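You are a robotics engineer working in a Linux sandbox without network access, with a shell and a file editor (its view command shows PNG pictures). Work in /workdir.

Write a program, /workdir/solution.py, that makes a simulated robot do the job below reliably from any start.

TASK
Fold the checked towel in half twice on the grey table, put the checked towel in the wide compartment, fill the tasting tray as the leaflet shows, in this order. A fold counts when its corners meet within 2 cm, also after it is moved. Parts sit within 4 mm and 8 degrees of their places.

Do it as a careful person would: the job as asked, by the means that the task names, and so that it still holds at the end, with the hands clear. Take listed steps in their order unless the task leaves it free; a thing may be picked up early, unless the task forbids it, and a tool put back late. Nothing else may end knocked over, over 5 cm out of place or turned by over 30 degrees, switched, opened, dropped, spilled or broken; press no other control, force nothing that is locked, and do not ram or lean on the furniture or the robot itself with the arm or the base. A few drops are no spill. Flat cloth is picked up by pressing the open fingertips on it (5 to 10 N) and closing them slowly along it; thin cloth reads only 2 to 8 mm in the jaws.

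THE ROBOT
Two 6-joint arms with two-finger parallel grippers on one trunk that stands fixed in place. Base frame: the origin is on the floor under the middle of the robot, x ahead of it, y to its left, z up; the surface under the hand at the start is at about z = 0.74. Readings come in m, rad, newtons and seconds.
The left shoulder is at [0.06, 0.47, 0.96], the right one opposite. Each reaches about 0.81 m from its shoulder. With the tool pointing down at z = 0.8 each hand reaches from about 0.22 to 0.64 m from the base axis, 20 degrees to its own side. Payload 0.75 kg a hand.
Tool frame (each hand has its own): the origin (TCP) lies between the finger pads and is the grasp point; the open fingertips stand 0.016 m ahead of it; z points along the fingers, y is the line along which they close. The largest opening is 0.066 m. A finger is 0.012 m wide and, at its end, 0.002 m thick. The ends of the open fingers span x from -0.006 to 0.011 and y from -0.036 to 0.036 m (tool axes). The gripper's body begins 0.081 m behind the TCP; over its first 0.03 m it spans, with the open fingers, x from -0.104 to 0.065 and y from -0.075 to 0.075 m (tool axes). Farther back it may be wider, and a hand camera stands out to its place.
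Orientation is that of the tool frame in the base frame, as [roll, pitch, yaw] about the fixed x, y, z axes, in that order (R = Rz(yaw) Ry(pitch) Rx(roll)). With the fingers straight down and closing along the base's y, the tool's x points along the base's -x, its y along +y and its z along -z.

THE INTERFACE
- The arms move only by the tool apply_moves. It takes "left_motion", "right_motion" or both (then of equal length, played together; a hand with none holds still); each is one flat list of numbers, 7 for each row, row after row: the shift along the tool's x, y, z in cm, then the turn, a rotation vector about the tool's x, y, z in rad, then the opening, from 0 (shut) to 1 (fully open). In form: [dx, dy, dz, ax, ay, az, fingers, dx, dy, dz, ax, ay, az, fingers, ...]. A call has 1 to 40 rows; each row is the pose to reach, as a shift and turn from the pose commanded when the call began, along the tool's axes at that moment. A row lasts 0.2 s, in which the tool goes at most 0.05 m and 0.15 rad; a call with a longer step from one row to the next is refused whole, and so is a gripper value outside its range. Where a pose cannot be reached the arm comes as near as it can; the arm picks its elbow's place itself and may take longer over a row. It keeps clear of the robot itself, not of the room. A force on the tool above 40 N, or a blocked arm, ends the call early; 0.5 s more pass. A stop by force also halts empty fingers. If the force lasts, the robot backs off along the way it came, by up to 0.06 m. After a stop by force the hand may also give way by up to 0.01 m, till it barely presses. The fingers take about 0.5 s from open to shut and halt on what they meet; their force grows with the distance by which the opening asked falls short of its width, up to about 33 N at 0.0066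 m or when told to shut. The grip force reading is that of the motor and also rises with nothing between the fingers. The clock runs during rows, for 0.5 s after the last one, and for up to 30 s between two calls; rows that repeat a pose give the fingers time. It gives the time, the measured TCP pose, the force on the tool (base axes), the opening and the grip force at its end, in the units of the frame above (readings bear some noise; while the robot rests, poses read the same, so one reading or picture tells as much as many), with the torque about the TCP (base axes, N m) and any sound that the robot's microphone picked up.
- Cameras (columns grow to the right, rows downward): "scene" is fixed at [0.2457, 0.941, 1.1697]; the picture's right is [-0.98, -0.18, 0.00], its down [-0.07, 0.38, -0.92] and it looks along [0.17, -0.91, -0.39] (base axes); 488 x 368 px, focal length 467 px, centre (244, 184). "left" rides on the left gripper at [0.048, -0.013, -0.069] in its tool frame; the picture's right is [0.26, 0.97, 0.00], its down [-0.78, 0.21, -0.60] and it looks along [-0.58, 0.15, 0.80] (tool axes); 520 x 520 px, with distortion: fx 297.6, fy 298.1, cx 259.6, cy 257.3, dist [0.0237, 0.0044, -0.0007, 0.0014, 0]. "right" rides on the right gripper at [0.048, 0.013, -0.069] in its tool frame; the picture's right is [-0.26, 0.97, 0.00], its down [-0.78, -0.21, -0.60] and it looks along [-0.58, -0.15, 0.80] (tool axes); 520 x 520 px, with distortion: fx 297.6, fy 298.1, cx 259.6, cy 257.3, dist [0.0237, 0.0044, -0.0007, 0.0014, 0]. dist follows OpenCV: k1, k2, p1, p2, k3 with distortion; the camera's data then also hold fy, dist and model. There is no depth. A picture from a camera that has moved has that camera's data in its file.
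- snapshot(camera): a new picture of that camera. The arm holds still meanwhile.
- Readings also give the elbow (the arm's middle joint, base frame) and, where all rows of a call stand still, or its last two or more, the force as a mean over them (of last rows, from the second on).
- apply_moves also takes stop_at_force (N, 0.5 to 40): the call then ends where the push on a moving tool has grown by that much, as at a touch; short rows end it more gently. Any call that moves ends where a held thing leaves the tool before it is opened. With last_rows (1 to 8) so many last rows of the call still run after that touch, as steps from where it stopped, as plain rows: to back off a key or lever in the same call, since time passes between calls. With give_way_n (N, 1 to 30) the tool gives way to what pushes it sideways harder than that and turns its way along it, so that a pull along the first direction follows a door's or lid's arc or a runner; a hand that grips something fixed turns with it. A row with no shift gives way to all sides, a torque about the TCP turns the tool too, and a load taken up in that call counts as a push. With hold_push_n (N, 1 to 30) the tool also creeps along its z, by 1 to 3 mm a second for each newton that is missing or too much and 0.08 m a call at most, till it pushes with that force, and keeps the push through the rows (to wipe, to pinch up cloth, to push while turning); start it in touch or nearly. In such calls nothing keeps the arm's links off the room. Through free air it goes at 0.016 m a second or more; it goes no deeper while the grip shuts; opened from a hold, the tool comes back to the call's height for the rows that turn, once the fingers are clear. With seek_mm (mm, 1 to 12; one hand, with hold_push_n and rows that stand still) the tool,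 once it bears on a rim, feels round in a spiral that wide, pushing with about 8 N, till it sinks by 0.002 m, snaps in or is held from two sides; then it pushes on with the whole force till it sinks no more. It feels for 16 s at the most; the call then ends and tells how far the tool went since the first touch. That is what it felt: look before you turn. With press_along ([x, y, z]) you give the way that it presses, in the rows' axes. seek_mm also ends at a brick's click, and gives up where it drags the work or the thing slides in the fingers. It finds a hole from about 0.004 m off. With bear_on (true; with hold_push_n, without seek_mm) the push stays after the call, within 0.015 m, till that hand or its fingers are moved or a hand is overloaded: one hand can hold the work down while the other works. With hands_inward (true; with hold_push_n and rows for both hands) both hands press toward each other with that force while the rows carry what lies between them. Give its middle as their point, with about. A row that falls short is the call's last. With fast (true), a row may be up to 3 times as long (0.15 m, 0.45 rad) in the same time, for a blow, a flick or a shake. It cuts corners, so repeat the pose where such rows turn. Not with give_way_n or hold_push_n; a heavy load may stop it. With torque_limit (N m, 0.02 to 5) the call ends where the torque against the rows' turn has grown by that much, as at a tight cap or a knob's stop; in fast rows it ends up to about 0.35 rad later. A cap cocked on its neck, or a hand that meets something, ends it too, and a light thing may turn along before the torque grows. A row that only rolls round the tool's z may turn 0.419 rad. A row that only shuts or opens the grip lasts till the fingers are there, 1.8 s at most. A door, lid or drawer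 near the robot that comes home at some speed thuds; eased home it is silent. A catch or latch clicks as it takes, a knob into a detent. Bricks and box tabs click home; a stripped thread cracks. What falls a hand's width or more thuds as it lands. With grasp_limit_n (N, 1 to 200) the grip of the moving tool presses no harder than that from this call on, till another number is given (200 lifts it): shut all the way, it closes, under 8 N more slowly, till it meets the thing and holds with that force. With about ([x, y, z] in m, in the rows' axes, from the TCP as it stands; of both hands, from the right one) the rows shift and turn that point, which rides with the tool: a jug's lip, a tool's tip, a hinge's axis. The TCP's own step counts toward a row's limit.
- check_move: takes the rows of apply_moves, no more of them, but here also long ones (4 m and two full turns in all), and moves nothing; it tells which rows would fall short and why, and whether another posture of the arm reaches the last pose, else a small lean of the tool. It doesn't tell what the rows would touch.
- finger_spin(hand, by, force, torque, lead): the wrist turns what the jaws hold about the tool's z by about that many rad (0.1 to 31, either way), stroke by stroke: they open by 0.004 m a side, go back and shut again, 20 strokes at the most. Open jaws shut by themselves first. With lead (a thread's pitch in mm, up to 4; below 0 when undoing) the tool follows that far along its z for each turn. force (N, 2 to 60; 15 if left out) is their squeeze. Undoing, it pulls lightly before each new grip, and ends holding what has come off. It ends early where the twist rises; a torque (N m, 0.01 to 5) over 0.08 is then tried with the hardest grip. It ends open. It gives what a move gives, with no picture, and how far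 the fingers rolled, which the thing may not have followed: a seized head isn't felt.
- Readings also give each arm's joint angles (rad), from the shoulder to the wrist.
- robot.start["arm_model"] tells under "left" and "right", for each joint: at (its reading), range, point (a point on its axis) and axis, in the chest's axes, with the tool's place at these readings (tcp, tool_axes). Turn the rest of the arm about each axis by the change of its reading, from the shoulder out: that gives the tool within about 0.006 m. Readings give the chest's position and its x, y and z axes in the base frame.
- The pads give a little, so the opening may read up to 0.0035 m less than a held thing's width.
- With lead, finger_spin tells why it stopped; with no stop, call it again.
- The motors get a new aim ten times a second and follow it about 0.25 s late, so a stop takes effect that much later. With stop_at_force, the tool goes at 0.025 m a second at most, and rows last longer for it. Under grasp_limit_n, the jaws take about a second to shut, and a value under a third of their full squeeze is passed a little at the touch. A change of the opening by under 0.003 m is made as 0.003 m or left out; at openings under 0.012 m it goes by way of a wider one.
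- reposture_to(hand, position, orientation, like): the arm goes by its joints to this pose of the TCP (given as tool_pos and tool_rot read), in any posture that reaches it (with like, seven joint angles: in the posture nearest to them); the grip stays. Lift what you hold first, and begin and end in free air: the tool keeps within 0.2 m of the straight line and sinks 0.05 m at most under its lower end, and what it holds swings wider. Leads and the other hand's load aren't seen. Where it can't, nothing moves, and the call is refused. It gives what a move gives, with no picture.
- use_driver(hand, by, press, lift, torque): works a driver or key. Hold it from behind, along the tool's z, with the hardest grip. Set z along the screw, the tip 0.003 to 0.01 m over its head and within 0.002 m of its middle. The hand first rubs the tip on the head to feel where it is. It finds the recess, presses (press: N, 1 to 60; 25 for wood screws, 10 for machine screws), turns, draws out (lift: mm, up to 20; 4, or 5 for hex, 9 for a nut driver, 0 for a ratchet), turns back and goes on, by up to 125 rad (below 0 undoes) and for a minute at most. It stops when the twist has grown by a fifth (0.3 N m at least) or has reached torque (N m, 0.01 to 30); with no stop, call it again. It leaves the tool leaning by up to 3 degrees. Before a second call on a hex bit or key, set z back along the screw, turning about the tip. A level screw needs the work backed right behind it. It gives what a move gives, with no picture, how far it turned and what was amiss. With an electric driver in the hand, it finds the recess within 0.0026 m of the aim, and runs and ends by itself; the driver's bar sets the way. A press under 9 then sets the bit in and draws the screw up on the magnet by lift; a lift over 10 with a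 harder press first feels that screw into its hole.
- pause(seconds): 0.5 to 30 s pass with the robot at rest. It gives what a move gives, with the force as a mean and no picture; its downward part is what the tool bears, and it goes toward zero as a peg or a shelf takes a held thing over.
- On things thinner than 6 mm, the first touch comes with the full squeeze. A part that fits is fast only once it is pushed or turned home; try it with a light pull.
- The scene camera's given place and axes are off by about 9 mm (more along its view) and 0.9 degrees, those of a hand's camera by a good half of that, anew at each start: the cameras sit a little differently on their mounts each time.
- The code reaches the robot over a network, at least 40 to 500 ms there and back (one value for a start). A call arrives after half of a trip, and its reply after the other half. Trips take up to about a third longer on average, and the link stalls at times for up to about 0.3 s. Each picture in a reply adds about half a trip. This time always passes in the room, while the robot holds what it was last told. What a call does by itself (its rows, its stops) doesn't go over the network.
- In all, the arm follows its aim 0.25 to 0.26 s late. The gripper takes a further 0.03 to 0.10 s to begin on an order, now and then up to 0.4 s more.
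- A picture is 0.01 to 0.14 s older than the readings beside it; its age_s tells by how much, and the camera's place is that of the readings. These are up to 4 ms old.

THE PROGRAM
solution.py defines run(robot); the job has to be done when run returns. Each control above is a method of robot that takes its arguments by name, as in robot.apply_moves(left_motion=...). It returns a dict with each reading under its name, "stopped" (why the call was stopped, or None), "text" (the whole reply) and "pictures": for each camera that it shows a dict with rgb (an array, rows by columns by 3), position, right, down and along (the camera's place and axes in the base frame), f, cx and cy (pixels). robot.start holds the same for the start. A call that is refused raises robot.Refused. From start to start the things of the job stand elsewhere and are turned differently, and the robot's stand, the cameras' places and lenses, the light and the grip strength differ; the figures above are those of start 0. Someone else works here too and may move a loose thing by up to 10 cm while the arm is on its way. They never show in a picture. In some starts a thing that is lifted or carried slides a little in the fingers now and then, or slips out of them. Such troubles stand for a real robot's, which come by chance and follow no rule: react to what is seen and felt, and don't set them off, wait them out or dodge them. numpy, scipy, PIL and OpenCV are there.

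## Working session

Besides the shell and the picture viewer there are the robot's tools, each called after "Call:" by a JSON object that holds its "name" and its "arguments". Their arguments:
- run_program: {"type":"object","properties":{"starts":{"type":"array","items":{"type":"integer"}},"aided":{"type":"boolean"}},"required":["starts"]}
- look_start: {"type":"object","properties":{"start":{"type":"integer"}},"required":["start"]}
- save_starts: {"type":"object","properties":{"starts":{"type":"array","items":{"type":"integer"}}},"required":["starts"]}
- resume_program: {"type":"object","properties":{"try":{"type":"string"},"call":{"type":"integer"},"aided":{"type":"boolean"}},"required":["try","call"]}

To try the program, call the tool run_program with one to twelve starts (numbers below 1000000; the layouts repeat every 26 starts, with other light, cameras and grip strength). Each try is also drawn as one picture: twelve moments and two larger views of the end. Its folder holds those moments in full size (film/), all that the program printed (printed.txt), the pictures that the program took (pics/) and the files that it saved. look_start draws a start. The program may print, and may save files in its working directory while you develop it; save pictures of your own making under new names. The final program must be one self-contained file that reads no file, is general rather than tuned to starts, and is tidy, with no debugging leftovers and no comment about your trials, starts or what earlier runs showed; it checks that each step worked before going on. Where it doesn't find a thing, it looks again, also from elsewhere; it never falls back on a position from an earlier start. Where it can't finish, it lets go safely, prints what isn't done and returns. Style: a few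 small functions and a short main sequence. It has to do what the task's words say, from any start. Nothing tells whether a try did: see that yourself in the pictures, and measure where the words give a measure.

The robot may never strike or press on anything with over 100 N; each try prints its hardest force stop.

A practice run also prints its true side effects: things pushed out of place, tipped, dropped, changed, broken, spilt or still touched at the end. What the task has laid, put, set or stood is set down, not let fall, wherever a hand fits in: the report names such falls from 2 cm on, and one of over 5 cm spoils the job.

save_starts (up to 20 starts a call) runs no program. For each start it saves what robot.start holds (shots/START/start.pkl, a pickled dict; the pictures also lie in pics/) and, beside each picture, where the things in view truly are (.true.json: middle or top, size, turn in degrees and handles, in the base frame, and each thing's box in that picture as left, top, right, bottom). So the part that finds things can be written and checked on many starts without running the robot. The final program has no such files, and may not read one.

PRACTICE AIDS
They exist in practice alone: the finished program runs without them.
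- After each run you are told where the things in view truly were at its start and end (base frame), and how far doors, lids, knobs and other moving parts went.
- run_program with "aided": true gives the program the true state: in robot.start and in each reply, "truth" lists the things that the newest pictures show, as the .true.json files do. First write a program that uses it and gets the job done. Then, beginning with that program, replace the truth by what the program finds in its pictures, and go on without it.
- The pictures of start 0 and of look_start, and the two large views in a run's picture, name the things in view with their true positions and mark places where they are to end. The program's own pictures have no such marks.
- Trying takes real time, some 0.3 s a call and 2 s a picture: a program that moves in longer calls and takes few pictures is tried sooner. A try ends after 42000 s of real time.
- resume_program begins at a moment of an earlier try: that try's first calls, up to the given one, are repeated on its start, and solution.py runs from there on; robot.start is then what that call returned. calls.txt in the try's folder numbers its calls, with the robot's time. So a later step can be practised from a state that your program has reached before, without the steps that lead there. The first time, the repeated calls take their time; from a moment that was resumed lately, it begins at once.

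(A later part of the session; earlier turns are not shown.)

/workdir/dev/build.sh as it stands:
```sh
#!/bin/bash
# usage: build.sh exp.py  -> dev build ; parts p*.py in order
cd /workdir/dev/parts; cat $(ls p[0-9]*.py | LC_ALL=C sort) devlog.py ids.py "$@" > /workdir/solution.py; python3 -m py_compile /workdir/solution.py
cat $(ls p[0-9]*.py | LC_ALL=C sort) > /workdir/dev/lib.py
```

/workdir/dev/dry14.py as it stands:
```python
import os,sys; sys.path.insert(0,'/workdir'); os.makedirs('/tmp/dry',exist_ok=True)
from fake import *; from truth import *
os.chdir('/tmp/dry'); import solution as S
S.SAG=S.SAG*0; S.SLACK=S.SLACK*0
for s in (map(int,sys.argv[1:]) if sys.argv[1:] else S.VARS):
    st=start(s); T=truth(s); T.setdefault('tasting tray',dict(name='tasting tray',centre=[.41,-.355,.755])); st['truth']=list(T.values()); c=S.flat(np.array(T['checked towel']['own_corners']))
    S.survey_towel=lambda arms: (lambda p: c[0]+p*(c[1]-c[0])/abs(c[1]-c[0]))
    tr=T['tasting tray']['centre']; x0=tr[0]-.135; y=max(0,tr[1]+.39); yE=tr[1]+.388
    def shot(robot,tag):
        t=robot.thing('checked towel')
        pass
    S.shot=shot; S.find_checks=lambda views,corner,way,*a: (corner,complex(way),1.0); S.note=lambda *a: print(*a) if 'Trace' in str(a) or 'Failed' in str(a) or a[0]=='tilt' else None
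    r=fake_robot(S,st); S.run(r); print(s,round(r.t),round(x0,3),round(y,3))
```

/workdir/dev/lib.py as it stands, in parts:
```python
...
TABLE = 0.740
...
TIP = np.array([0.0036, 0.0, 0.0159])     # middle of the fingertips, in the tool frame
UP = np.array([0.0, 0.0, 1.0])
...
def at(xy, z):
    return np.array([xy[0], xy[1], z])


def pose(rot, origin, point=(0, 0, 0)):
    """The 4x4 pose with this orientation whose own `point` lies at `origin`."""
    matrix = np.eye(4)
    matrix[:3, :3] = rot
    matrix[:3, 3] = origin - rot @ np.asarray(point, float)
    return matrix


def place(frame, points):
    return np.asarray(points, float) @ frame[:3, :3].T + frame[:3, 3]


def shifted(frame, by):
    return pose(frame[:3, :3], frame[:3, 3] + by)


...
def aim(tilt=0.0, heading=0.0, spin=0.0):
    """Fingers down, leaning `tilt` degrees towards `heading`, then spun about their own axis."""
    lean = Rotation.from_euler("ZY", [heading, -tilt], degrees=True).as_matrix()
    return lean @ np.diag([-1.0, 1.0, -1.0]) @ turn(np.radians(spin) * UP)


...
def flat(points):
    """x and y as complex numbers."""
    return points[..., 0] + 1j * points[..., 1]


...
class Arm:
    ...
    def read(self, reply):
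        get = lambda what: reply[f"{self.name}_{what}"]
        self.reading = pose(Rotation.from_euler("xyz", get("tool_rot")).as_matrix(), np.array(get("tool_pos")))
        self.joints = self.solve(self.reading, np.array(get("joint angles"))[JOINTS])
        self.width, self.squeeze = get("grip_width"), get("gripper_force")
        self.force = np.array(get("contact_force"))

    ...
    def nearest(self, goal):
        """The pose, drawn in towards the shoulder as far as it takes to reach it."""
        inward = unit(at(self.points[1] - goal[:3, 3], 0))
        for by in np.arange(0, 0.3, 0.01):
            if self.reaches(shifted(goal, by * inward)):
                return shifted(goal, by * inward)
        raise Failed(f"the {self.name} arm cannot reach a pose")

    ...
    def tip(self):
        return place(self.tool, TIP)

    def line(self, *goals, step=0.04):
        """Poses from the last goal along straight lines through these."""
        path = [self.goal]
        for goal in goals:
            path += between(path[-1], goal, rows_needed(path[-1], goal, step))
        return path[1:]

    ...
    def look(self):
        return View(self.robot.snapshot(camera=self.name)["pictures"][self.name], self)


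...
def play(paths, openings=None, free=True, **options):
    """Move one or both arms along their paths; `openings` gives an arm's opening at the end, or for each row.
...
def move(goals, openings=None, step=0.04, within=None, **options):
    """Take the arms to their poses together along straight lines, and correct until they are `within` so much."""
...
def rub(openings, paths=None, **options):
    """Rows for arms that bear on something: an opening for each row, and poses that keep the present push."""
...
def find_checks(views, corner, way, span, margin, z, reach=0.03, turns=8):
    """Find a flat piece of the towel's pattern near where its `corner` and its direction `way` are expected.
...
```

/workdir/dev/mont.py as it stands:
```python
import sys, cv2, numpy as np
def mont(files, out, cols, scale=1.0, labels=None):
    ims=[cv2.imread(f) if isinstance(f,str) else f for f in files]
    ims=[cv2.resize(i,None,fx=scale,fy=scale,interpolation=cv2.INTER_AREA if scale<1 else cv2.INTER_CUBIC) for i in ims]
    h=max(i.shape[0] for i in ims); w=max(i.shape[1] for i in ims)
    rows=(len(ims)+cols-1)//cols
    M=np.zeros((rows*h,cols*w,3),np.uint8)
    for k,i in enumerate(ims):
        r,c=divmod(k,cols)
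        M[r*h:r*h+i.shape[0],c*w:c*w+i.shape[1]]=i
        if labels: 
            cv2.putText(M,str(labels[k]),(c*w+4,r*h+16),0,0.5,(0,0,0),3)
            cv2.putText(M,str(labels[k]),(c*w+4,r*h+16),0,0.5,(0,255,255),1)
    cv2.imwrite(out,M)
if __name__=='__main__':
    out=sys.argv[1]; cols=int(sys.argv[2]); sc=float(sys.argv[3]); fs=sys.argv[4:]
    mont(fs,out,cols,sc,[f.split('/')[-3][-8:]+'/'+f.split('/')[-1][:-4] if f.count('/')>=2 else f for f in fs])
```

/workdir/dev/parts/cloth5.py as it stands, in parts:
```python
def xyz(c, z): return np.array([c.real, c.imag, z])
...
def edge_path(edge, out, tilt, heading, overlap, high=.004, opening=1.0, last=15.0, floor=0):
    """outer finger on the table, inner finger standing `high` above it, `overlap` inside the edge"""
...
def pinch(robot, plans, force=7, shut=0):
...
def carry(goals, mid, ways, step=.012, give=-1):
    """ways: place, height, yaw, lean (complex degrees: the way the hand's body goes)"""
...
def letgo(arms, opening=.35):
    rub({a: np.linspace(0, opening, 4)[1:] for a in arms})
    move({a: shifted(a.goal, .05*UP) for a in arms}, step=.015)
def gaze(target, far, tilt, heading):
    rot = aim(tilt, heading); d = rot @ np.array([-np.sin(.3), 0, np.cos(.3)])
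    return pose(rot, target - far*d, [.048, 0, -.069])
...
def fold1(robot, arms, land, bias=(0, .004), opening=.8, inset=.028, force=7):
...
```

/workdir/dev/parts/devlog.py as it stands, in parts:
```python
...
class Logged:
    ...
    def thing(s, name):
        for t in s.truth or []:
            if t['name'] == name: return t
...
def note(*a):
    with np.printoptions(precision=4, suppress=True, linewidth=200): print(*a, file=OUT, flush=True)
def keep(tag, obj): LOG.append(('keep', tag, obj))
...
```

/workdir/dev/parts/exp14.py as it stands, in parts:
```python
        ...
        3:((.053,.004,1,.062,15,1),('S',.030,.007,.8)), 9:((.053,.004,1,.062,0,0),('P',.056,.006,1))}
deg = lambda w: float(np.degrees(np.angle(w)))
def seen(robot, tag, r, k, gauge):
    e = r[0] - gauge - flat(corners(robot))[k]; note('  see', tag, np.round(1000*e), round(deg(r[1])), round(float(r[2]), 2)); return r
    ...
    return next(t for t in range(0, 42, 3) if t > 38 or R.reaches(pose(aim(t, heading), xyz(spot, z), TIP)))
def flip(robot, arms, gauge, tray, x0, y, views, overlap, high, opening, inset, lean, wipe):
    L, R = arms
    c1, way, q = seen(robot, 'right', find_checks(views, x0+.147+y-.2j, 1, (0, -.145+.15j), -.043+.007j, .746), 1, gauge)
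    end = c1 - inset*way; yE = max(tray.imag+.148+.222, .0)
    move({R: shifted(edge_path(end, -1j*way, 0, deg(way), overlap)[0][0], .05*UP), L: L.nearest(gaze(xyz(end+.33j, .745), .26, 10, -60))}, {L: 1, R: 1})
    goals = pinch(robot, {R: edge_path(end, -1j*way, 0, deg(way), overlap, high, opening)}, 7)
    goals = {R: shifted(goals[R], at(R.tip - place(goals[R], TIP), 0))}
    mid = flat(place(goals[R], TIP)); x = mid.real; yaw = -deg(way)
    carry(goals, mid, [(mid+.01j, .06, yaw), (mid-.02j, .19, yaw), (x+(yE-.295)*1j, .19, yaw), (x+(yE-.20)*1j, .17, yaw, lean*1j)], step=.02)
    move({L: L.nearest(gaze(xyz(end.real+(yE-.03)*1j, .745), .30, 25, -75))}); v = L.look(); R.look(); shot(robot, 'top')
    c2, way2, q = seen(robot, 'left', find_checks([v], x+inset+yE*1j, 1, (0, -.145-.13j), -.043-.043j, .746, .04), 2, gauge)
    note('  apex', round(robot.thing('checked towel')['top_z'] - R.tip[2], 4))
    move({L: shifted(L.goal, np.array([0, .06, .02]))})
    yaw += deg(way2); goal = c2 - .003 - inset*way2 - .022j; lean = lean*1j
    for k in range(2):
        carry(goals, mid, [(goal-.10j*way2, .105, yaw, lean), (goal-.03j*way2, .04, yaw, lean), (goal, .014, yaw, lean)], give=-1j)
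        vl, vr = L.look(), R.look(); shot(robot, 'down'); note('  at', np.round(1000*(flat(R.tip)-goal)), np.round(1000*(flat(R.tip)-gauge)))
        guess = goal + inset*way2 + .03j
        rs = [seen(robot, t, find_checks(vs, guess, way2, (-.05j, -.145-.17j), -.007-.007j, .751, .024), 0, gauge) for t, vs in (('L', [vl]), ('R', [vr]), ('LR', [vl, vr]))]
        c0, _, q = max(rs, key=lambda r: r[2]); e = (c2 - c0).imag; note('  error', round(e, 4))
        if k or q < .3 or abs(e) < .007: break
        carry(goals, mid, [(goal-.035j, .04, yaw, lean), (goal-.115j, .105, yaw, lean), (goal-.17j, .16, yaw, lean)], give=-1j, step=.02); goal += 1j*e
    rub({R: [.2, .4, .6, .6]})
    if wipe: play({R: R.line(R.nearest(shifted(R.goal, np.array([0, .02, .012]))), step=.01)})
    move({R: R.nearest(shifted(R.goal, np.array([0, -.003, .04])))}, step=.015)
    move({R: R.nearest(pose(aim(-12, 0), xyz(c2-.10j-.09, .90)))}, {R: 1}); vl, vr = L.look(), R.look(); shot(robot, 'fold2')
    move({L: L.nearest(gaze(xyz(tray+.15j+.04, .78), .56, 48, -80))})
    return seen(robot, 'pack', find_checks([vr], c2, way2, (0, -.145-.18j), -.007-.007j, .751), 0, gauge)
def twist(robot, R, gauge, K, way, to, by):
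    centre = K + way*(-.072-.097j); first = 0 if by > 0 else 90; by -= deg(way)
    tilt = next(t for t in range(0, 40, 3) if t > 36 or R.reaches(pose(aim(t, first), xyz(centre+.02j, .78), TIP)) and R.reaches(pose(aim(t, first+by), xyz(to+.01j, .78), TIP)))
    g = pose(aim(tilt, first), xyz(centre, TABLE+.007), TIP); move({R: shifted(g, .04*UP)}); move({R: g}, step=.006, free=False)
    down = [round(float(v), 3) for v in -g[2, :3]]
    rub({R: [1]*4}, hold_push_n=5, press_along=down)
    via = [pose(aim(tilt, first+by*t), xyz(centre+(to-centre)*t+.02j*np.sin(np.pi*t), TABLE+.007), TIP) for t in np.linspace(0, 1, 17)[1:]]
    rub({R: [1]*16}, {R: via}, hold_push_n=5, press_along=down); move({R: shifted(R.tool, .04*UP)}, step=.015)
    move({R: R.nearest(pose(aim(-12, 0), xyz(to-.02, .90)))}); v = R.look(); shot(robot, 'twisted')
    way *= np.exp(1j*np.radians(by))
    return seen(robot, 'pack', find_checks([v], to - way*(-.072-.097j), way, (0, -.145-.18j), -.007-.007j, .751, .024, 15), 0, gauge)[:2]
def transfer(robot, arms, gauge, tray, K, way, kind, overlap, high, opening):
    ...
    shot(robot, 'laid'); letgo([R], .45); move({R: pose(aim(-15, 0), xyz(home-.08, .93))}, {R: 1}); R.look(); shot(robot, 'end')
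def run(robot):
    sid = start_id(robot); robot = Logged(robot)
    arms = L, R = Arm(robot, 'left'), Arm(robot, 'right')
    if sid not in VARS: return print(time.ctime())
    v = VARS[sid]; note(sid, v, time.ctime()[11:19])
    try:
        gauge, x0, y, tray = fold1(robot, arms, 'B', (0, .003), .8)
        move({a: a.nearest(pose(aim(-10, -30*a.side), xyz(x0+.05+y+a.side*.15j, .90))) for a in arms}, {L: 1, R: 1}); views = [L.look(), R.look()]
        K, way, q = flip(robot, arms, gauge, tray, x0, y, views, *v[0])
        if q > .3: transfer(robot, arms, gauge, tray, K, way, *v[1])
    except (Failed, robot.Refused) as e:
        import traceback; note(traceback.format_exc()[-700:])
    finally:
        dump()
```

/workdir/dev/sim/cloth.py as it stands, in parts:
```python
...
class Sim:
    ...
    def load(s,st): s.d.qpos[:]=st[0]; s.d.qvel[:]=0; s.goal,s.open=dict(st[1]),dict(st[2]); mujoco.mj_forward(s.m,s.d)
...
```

View /workdir/dev/m.png

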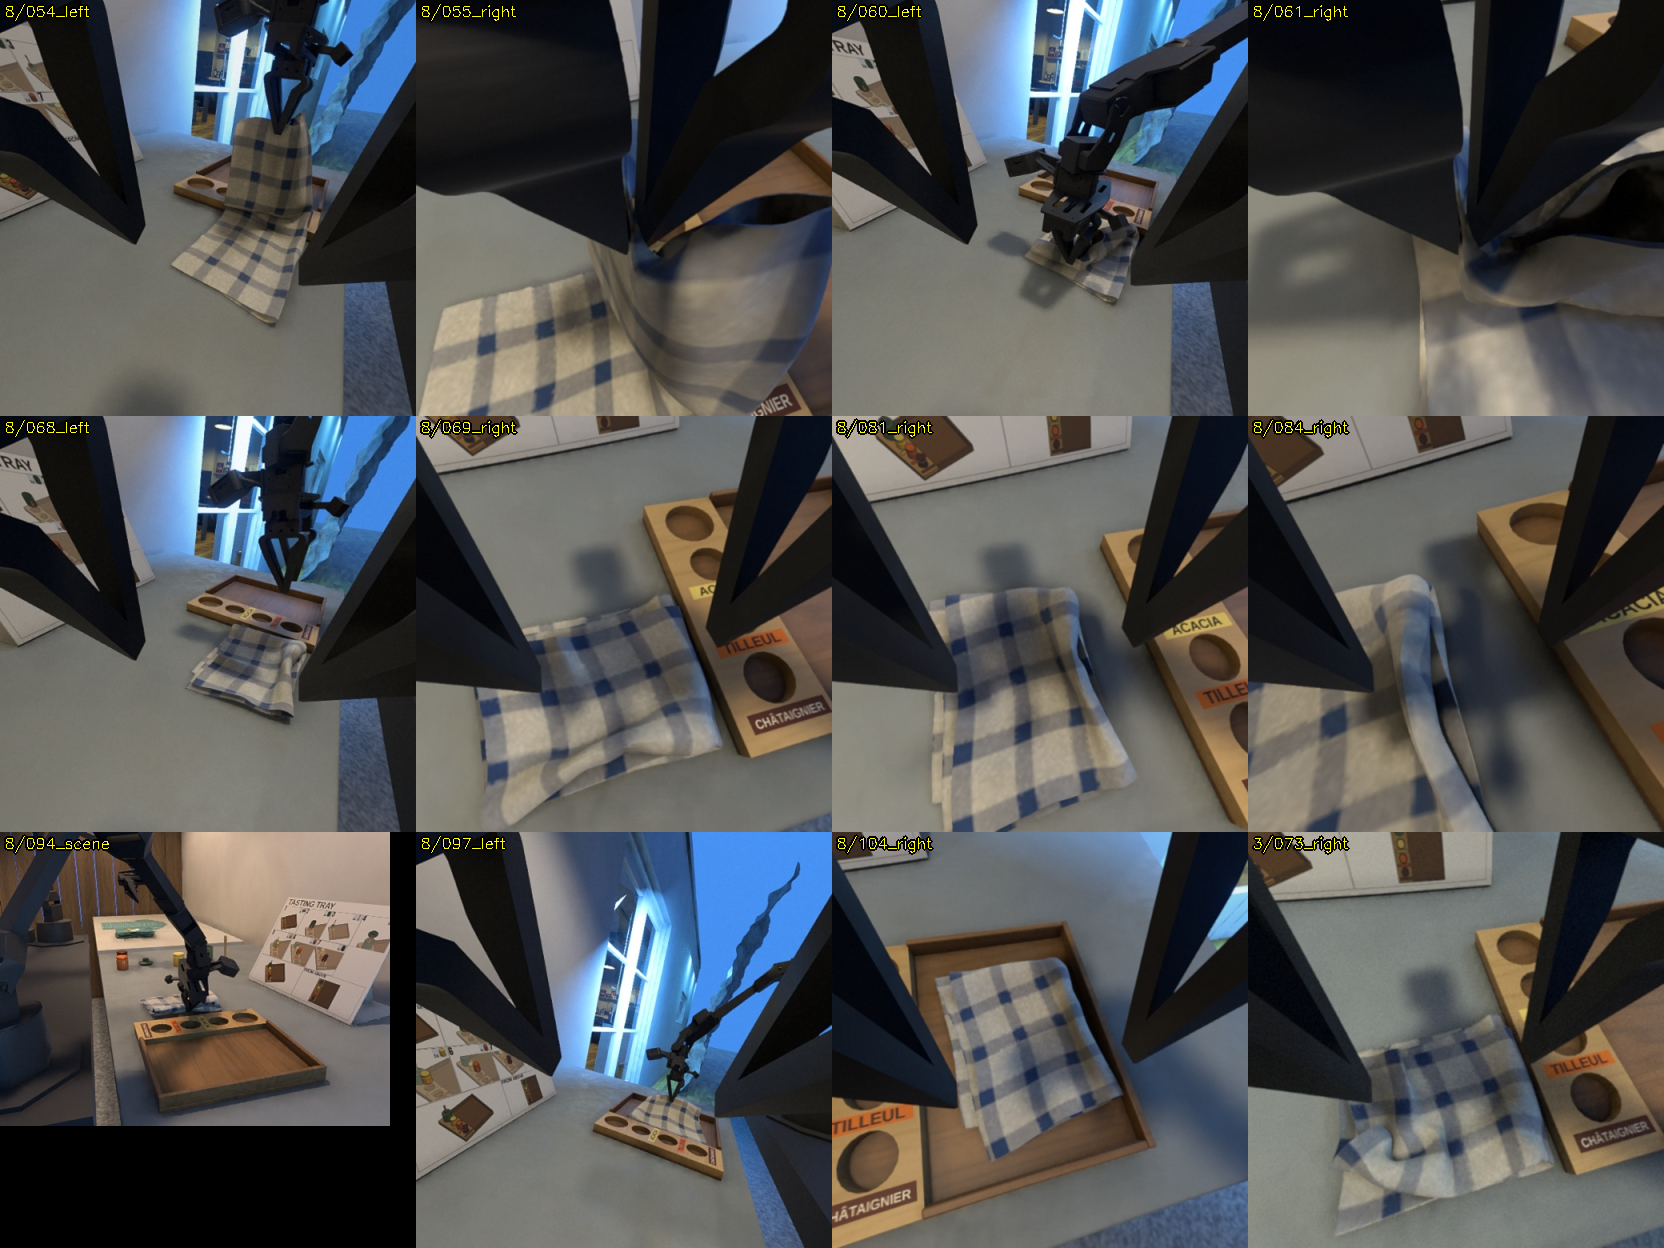

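```bash
cd /workdir/dev; cat > tagpics.py <<'EOF'
"""tagpics.py RUN cols scale spec starts : spec = tag:cam[:box],...  last picture of that camera before the tag's scene shot"""
import sys,cv2,pickle,numpy as np
from mont import mont
run,cols,sc,spec=sys.argv[1],int(sys.argv[2]),float(sys.argv[3]),sys.argv[4]; ims=[];names=[]
for s in sys.argv[5:]:
    log=pickle.load(open(f'/workdir/runs/{run}_start{s}/log.pkl','rb'))
    for sp in spec.split(','):
        tag,cam,*box=sp.split(':'); last=None; got=None
        for e in log[1:]:
            if e[0]=='snapshot' and e[1]['camera'][0]==cam: last=e[2]['pictures'][e[1]['camera']]['rgb']
            if e[0]=='keep' and e[1]==tag and got is None: got=last
        i=np.zeros((520,520,3),np.uint8) if got is None else (got[::-1,::-1,::-1] if cam!='s' else got[...,::-1])
        if box: x,y,w=map(int,box[0].split('/')); i=i[y:y+w,x:x+w]
        ims.append(cv2.resize(i,(400,400),interpolation=cv2.INTER_AREA if i.shape[0]>400 else cv2.INTER_CUBIC)); names.append(f'{s} {tag}')
mont(ims,'/workdir/dev/m.png',cols,sc,names)
EOF
python3 tagpics.py 017 6 0.7 top:l:130/100/340,fold2:r:40/170/350 0 1 2 4 7 8 10 11 12 16 3 9
```

```text
(no output)
```

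View /workdir/dev/m.png

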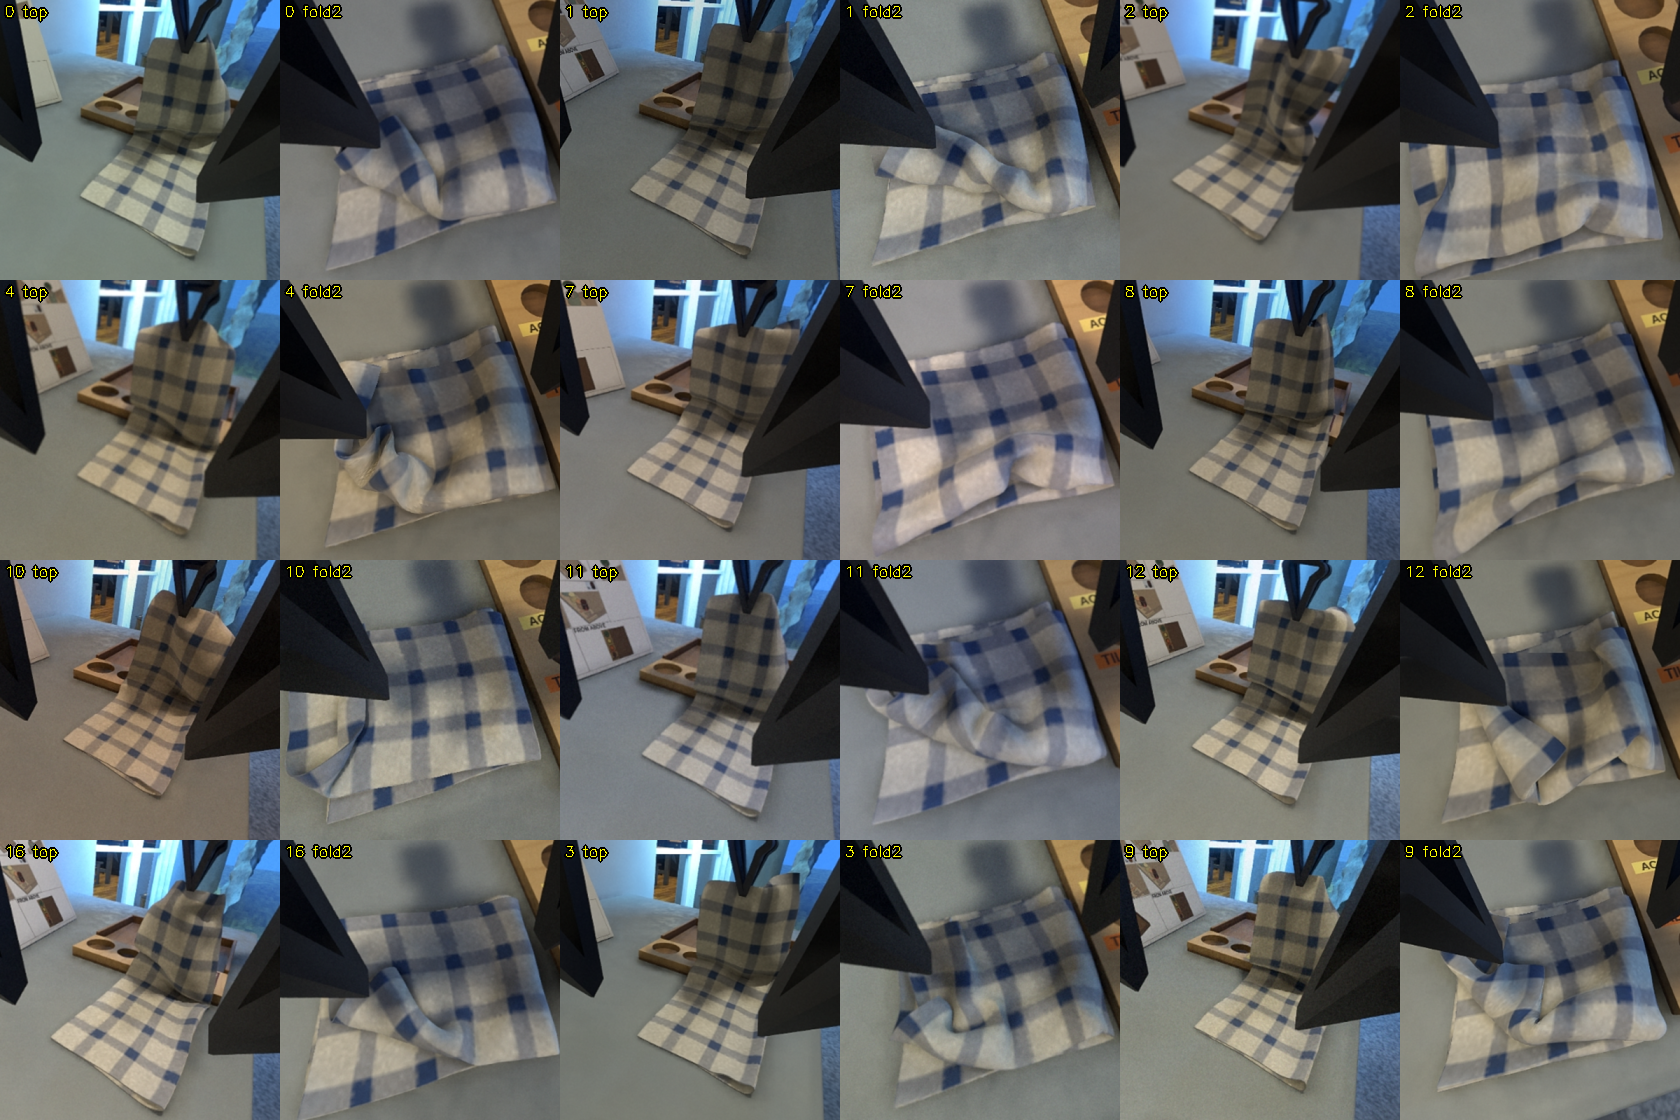

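```bash
cd /workdir/runs; python3 - <<'EOF'
import glob,re,ast,numpy as np
for r in ['008','010','013','014','015','016']:
    for f in sorted(glob.glob(f'{r}_start*/out.txt')):
        L=open(f).read().split('\n'); l=[x for x in L if x.startswith('fold1') and '|' in x]
        if not l: continue
        c=np.array(ast.literal_eval(l[0].split('|')[1].strip()))
        p=[x for x in L if x.startswith(' pinch')]
        w=re.findall(r'\((0\.\d+),',p[0].split('->')[-1]) if p else ''
        print(r,L[0][:34].replace(' ',''),'R',(c[1]-c[0])[:2],'L',(c[2]-c[3])[:2],w)
EOF
```

```text
010 0('top',0.7,0.04,0.04,1) R [9 6] L [5 7] 
010 1('top',0.5,0.035,0.035,1) R [12 17] L [-5 13] 
010 10('top',0.8,0.045,0.05,0) R [8 6] L [6 7] 
010 2('edge',1,0.04,0.045,0) R [23 34] L [285   8] 
010 3('top',0.7,0.03,0.03,1) R [268  69] L [  7 117] 
010 4('edge',1,0.03,0.04,1) R [13  8] L [1 9] 
010 7('top',0.6,0.035,0.04,1) R [17  7] L [5 9] 
010 8('edge',1,0.035,0.035,1) R [13  8] L [3 9] 
013 0('A',(15,0.036,0.85,0.072,0 R [13 10] L [7 5] 
013 1('B',(20,0.036,0.85,0.072,1 R [7 4] L [7 7] 
013 10('C',(15,0.036,0.85,0.072, R [14  6] L [8 7] 
013 11('D',(20,0.036,0.85,0.072, R [11  7] L [ 0 10] 
013 12('B',(20,0.03,0.75,0.085,0 R [9 7] L [4 7] 
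013 16('C',(20,0.036,0.85,0.072, R [ 5 13] L [-6 11] 
013 2('C',(20,0.03,0.75,0.085,0, R [7 6] L [29  7] 
013 3('A',(20,0.036,0.85,0.072,1 R [20 13] L [-3 13] 
013 4('D',(15,0.036,0.85,0.072,0 R [10  8] L [-2 10] 
013 7('B',(20,0.036,0.85,0.072,1 R [8 7] L [3 7] 
013 8('D',(20,0.03,0.75,0.085,0, R [12 15] L [-17  15] 
013 9('C',(15,0.036,0.85,0.072,0 R [12 18] L [-18  17] 
014 0(None,(0.075,0.8,20),(0.04, R [10  8] L [3 8] ['0.0023', '0.0021']
014 1(None,(0.075,1,20),(0.05,8, R [12 19] L [-14  15] ['0.0031', '0.004']
014 10((0.02,0,0.08),(0.072,1,8) R [10  7] L [5 6] ['0.0021', '0.0021']
014 11((0.02,0.3,0),(0.072,0.85, R [9 9] L [0 7] ['0.0022', '0.0019']
014 12((0.02,0,0),(0.072,0.85,12 R [13 12] L [-3  6] ['0.0021', '0.0021']
014 16((0.02,0.15,0),(0.065,0.85, R [10  7] L [2 7] ['0.0021', '0.0021']
014 2(None,(0.06,0.8,14),(0.032, R [11  8] L [5 7] ['0.0019', '0.0019']
014 3(None,(0.03,0.8,10),(0.032, R [11  7] L [4 8] ['0.0022', '0.0023']
014 4(None,(0.045,0.8,12),(0.04, R [18  7] L [6 7] ['0.002', '0.002']
014 7(None,(0.045,0.9,18),(0.05, R [11  7] L [5 7] ['0.0021', '0.0021']
014 8((0.02,0,0.05),(0.072,0.85, R [11  6] L [6 8] ['0.0022', '0.0019']
014 9((0.03,0,0.05),(0.072,0.85, R [18  8] L [ 5 10] ['0.002', '0.0017']
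015 0((0,0.004),(0.05,0.004,1,0. R [7 6] L [6 6] ['0.0021', '0.0023']
015 1((-0.001,0.006),(0.05,0.0055, R [5 5] L [6 6] ['0.0022', '0.0022']
015 10((0,0.004),(0.043,0.0055,0. R [9 8] L [1 5] ['0.0022', '0.0021']
015 11((-0.001,0.006),(0.05,0.004, R [9 6] L [2 7] ['0.0022', '0.0022']
015 12((0.001,0.002),(0.036,0.004, R [1 4] L [1 5] ['0.0', '0.0018']
015 16((0,0.004),(0.043,0.007,0.9 R [13  8] L [5 3] ['0.0021', '0.0021']
015 2((0.001,0.002),(0.043,0.004, R [12  7] L [6 9] ['0.0019', '0.0022']
015 3((-0.001,0.006),(0.05,0.0055, R [11  6] L [8 7] ['0.0049', '0.0023']
015 4((0,0.004),(0.05,0.007,1,0. R [15 10] L [-1 10] ['0.002', '0.002']
015 7((-0.001,0.006),(0.036,0.0055 R [-1 -1] L [282 -30] ['0.0', '0.0021']
015 8((0.001,0.002),(0.05,0.0055, R [ 7 16] L [-7 12] ['0.0024', '0.0024']
015 9((0,0.004),(0.043,0.0055,0.9 R [12  6] L [8 4] ['0.002', '0.002']
016 0((0,0.006),0.8,(0.036,0.004, R [-26  -5] L [ 6 -5] ['0.0023', '0.0023']
016 1((0,0.006),0.87,(0.036,0.004 R [-17  -4] L [ 6 -5] ['0.0041', '0.0022']
016 10((0,0.006),0.8,(0.043,0.005 R [-8  1] L [ 1 -1] ['0.0022', '0.0085']
016 11((0,0.006),0.87,(0.03,0.005 R [11  8] L [7 5] ['0.0019', '0.0019']
016 12((0,0.006),0.8,(0.036,0.003 R [-11   0] L [ 7 -3] ['0.0018', '0.0087']
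016 16((0,0.006),0.87,(0.043,0.00 R [10 23] L [-11  15] ['0.0027', '0.0021']
016 2((0,0.006),0.8,(0.043,0.004, R [-11  -2] L [ 1 -1] ['0.0019', '0.0096']
016 3((0,0.006),0.8,(0.036,0.004, R [-7  0] L [ 8 -3] ['0.0022', '0.0086']
016 4((0,0.006),0.87,(0.03,0.004, R [-9  0] L [ 3 -1] ['0.002', '0.0092']
016 7((0,0.006),0.8,(0.036,0.0055 R [-6  1] L [5 1] ['0.0021', '0.0096']
016 8((0,0.006),0.87,(0.05,0.004, R [-3  6] L [-11   5] ['0.0022', '0.0022']
016 9((0,0.006),0.87,(0.024,0.004 R [-1 11] L [-11   7] ['0.0027', '0.0085']
```

```bash
cd /workdir/dev
python3 - <<'EOF'
s=open('parts/exp14.py').read()
a=s.index('deg = lambda'); s=s[a:]
head='''#  crease1, flip (overlap, high, opening, inset, lean, crease2), transfer (overlap, high, opening)
VARS = {0:(1,(.053,.003,1,.078,15,1),(.036,.005,.85)), 1:(1,(.053,.0045,1,.078,0,1),(.030,.006,.8)),
        2:(1,(.053,.006,1,.078,0,1),(.042,.005,.9)), 4:(0,(.053,.003,1,.088,0,1),(.036,.007,.85)),
        7:(1,(.053,.0045,1,.088,15,1),(.025,.006,.75)), 8:(1,(.053,.006,1,.088,15,0),(.036,.004,.85)),
        10:(1,(.053,.003,1,.098,15,1),(.030,.004,.8)), 11:(0,(.053,.0045,1,.098,0,0),(.036,.005,.85)),
        12:(1,(.056,.006,1,.098,0,1),(.030,.006,.8)), 16:(1,(.050,.004,.95,.083,15,1),(.042,.007,.9)),
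        3:(1,(.050,.005,.95,.083,0,1),(.036,.005,.85)), 9:(0,(.050,.004,.95,.073,0,1),(.030,.005,.8))}
def press(goals, opening, force=6):
    move({a: shifted(g, .03*UP) for a, g in goals.items()}, {a: opening for a in goals}, within=.003)
    move(goals, step=.005, free=False)
    rub({a: [opening]*4 for a in goals}, hold_push_n=force, press_along=[round(float(v), 3) for v in -list(goals.values())[0][2, :3]])
    note('  press', [(np.round(1000*(a.tip-place(g, TIP))).astype(int).tolist(), round(a.force[2])) for a, g in goals.items()])
    move({a: shifted(g, .035*UP) for a, g in goals.items()}, step=.012)
'''
s=head+s
a=s.index('def flip('); b=s.index('def twist(')
s=s[:a]+'''def flip(robot, arms, gauge, tray, x0, y, views, overlap, high, opening, inset, lean, crease):
    L, R = arms
    c1, way, q = seen(robot, 'right', find_checks(views, x0+.147+y-.2j, 1, (0, -.145+.15j), -.043+.007j, .746), 1, gauge)
    end = c1 - inset*way; yE = max(tray.imag+.148+.222, .0)
    move({R: shifted(edge_path(end, -1j*way, 0, deg(way), overlap)[0][0], .05*UP), L: L.nearest(gaze(xyz(end+.33j, .745), .26, 10, -60))}, {L: 1, R: 1})
    goals = pinch(robot, {R: edge_path(end, -1j*way, 0, deg(way), overlap, high, opening)}, 5)
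    goals = {R: shifted(goals[R], at(R.tip - place(goals[R], TIP), 0))}
    mid = flat(place(goals[R], TIP)); x = mid.real; yaw = -deg(way)
    carry(goals, mid, [(mid+.01j, .06, yaw), (mid-.02j, .19, yaw), (x+(yE-.26)*1j, .19, yaw), (x+(yE-.20)*1j, .17, yaw, lean*1j)], step=.02)
    move({L: L.nearest(gaze(xyz(end.real+.015+(yE-.06)*1j, .775), .30, 30, -80))}); v = L.look(); shot(robot, 'top')
    c2, way2, q = seen(robot, 'left', find_checks([v], x+inset+yE*1j, 1, (0, -.145-.13j), -.043-.043j, .746, .04), 2, gauge)
    apex = robot.thing('checked towel')['top_z'] - R.tip[2]; off = np.clip(.018+(apex-.011)*1.4, .012, .047); note('  apex', round(apex, 4), round(off, 3))
    keep('tip', R.tool)
    move({L: shifted(L.goal, np.array([0, .07, .02]))})
    yaw += deg(way2); goal = c2 - .001 - (inset + off*1j)*way2; lean = lean*1j
    carry(goals, mid, [(goal-.085j*way2, .095, yaw, lean), (goal-.026j*way2, .04, yaw, lean), (goal, .014, yaw, lean)], give=-1j)
    L.look(); shot(robot, 'down'); note('  at', np.round(1000*(flat(R.tip)-goal)), np.round(1000*(flat(R.tip)-gauge)))
    rub({R: [.2, .4, .6, .6]})
    play({R: R.line(R.nearest(shifted(R.goal, np.array([0, .03, .004]))), step=.008)})
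    move({R: R.nearest(shifted(R.goal, np.array([0, -.003, .04])))}, step=.015)
    move({R: R.nearest(pose(aim(-12, 0), xyz(c2-.10j-.09, .90)))}, {R: 1}); vl, vr = L.look(), R.look(); shot(robot, 'fold2')
    move({L: L.nearest(gaze(xyz(tray+.15j+.04, .78), .56, 48, -80))})
    K, way, q = seen(robot, 'pack', find_checks([vr], c2, way2, (0, -.145-.18j), -.007-.007j, .751), 0, gauge)
    if q < .4: K, way = c2, way2
    if crease:
        press({R: pose(aim(0, deg(way)+90), xyz((K+c2)/2+way*(-.058-.186j), TABLE+.007), TIP)}, 1); shot(robot, 'crease2')
    return (K+c2)/2, way
'''+s[b:]
a=s.index("    return seen(robot, 'pack', find_checks([v], to"); b=s.index('def run(')
s=s[:a]+'''    K = to - way*(-.072-.097j); r = seen(robot, 'pack', find_checks([v], K, way, (0, -.145-.18j), -.007-.007j, .751, .024, 15), 0, gauge)
    return r[:2] if r[2] > .4 else (K, way)
def transfer(robot, arms, gauge, tray, K, way, overlap, high, opening):
    L, R = arms; home = tray-.041j
    K, way = twist(robot, R, gauge, K, way, tray.real + (tray.imag+.148+.125)*1j, 90)
    edge, out = K + way*(-.147-.097j), -way
    plan = edge_path(edge, out, 0, deg(out*1j), overlap, high, opening, 22)
    move({R: R.nearest(shifted(plan[0][0], .06*UP))}); R.look()
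    goals = pinch(robot, {R: plan}, 5); mid = flat(place(goals[R], TIP)); shot(robot, 'pinched')
    yaw = deg(-1j/out); end = home - .07j
    carry(goals, mid, [(mid, .065, 0), (end+.05j, .065, yaw), (end, .03, yaw), (end, .022, yaw)], step=.015)
    letgo([R], .45); move({R: pose(aim(-15, 0), xyz(home-.05, .93))}, {R: 1}); v = R.look(); shot(robot, 'end')
    K, way, q = seen(robot, 'in', find_checks([v], home-.097+.07j, 1j, (0, -.145-.18j), -.007-.007j, .759, .024, 15), 0, gauge)
    if q > .4:
        press({R: pose(aim(0, deg(way)-90), xyz(K+way*(-.058-.186j), TABLE+.015), TIP)}, 1); shot(robot, 'crease3')
'''+s[b:]
s=s.replace("fold1(robot, arms, 'B', (0, .003), .8)","fold1(robot, arms, 'B', (-.002, -.001), .8)\n        if v[0]: press({a: pose(aim(0, -90*a.side), xyz(x0+.004+y+a.side*.168j, TABLE+.004), TIP) for a in arms}, .05); shot(robot, 'crease1')")
s=s.replace("K, way, q = flip(robot, arms, gauge, tray, x0, y, views, *v[0])\n        if q > .3: transfer(robot, arms, gauge, tray, K, way, *v[1])","K, way = flip(robot, arms, gauge, tray, x0, y, views, *v[1])\n        transfer(robot, arms, gauge, tray, K, way, *v[2])")
open('parts/exp15.py','w').write(s)
EOF
./build.sh cloth5.py exp15.py; python3 dry14.py
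```

```text
0 123 0.275 0.035
1 122 0.275 0.035
2 122 0.275 0.035
4 115 0.275 0.035
7 123 0.275 0.035
8 112 0.275 0.035
10 122 0.275 0.035
11 104 0.275 0.035
12 122 0.275 0.035
16 122 0.275 0.035
3 122 0.325 0.035
9 116 0.325 0.035
```

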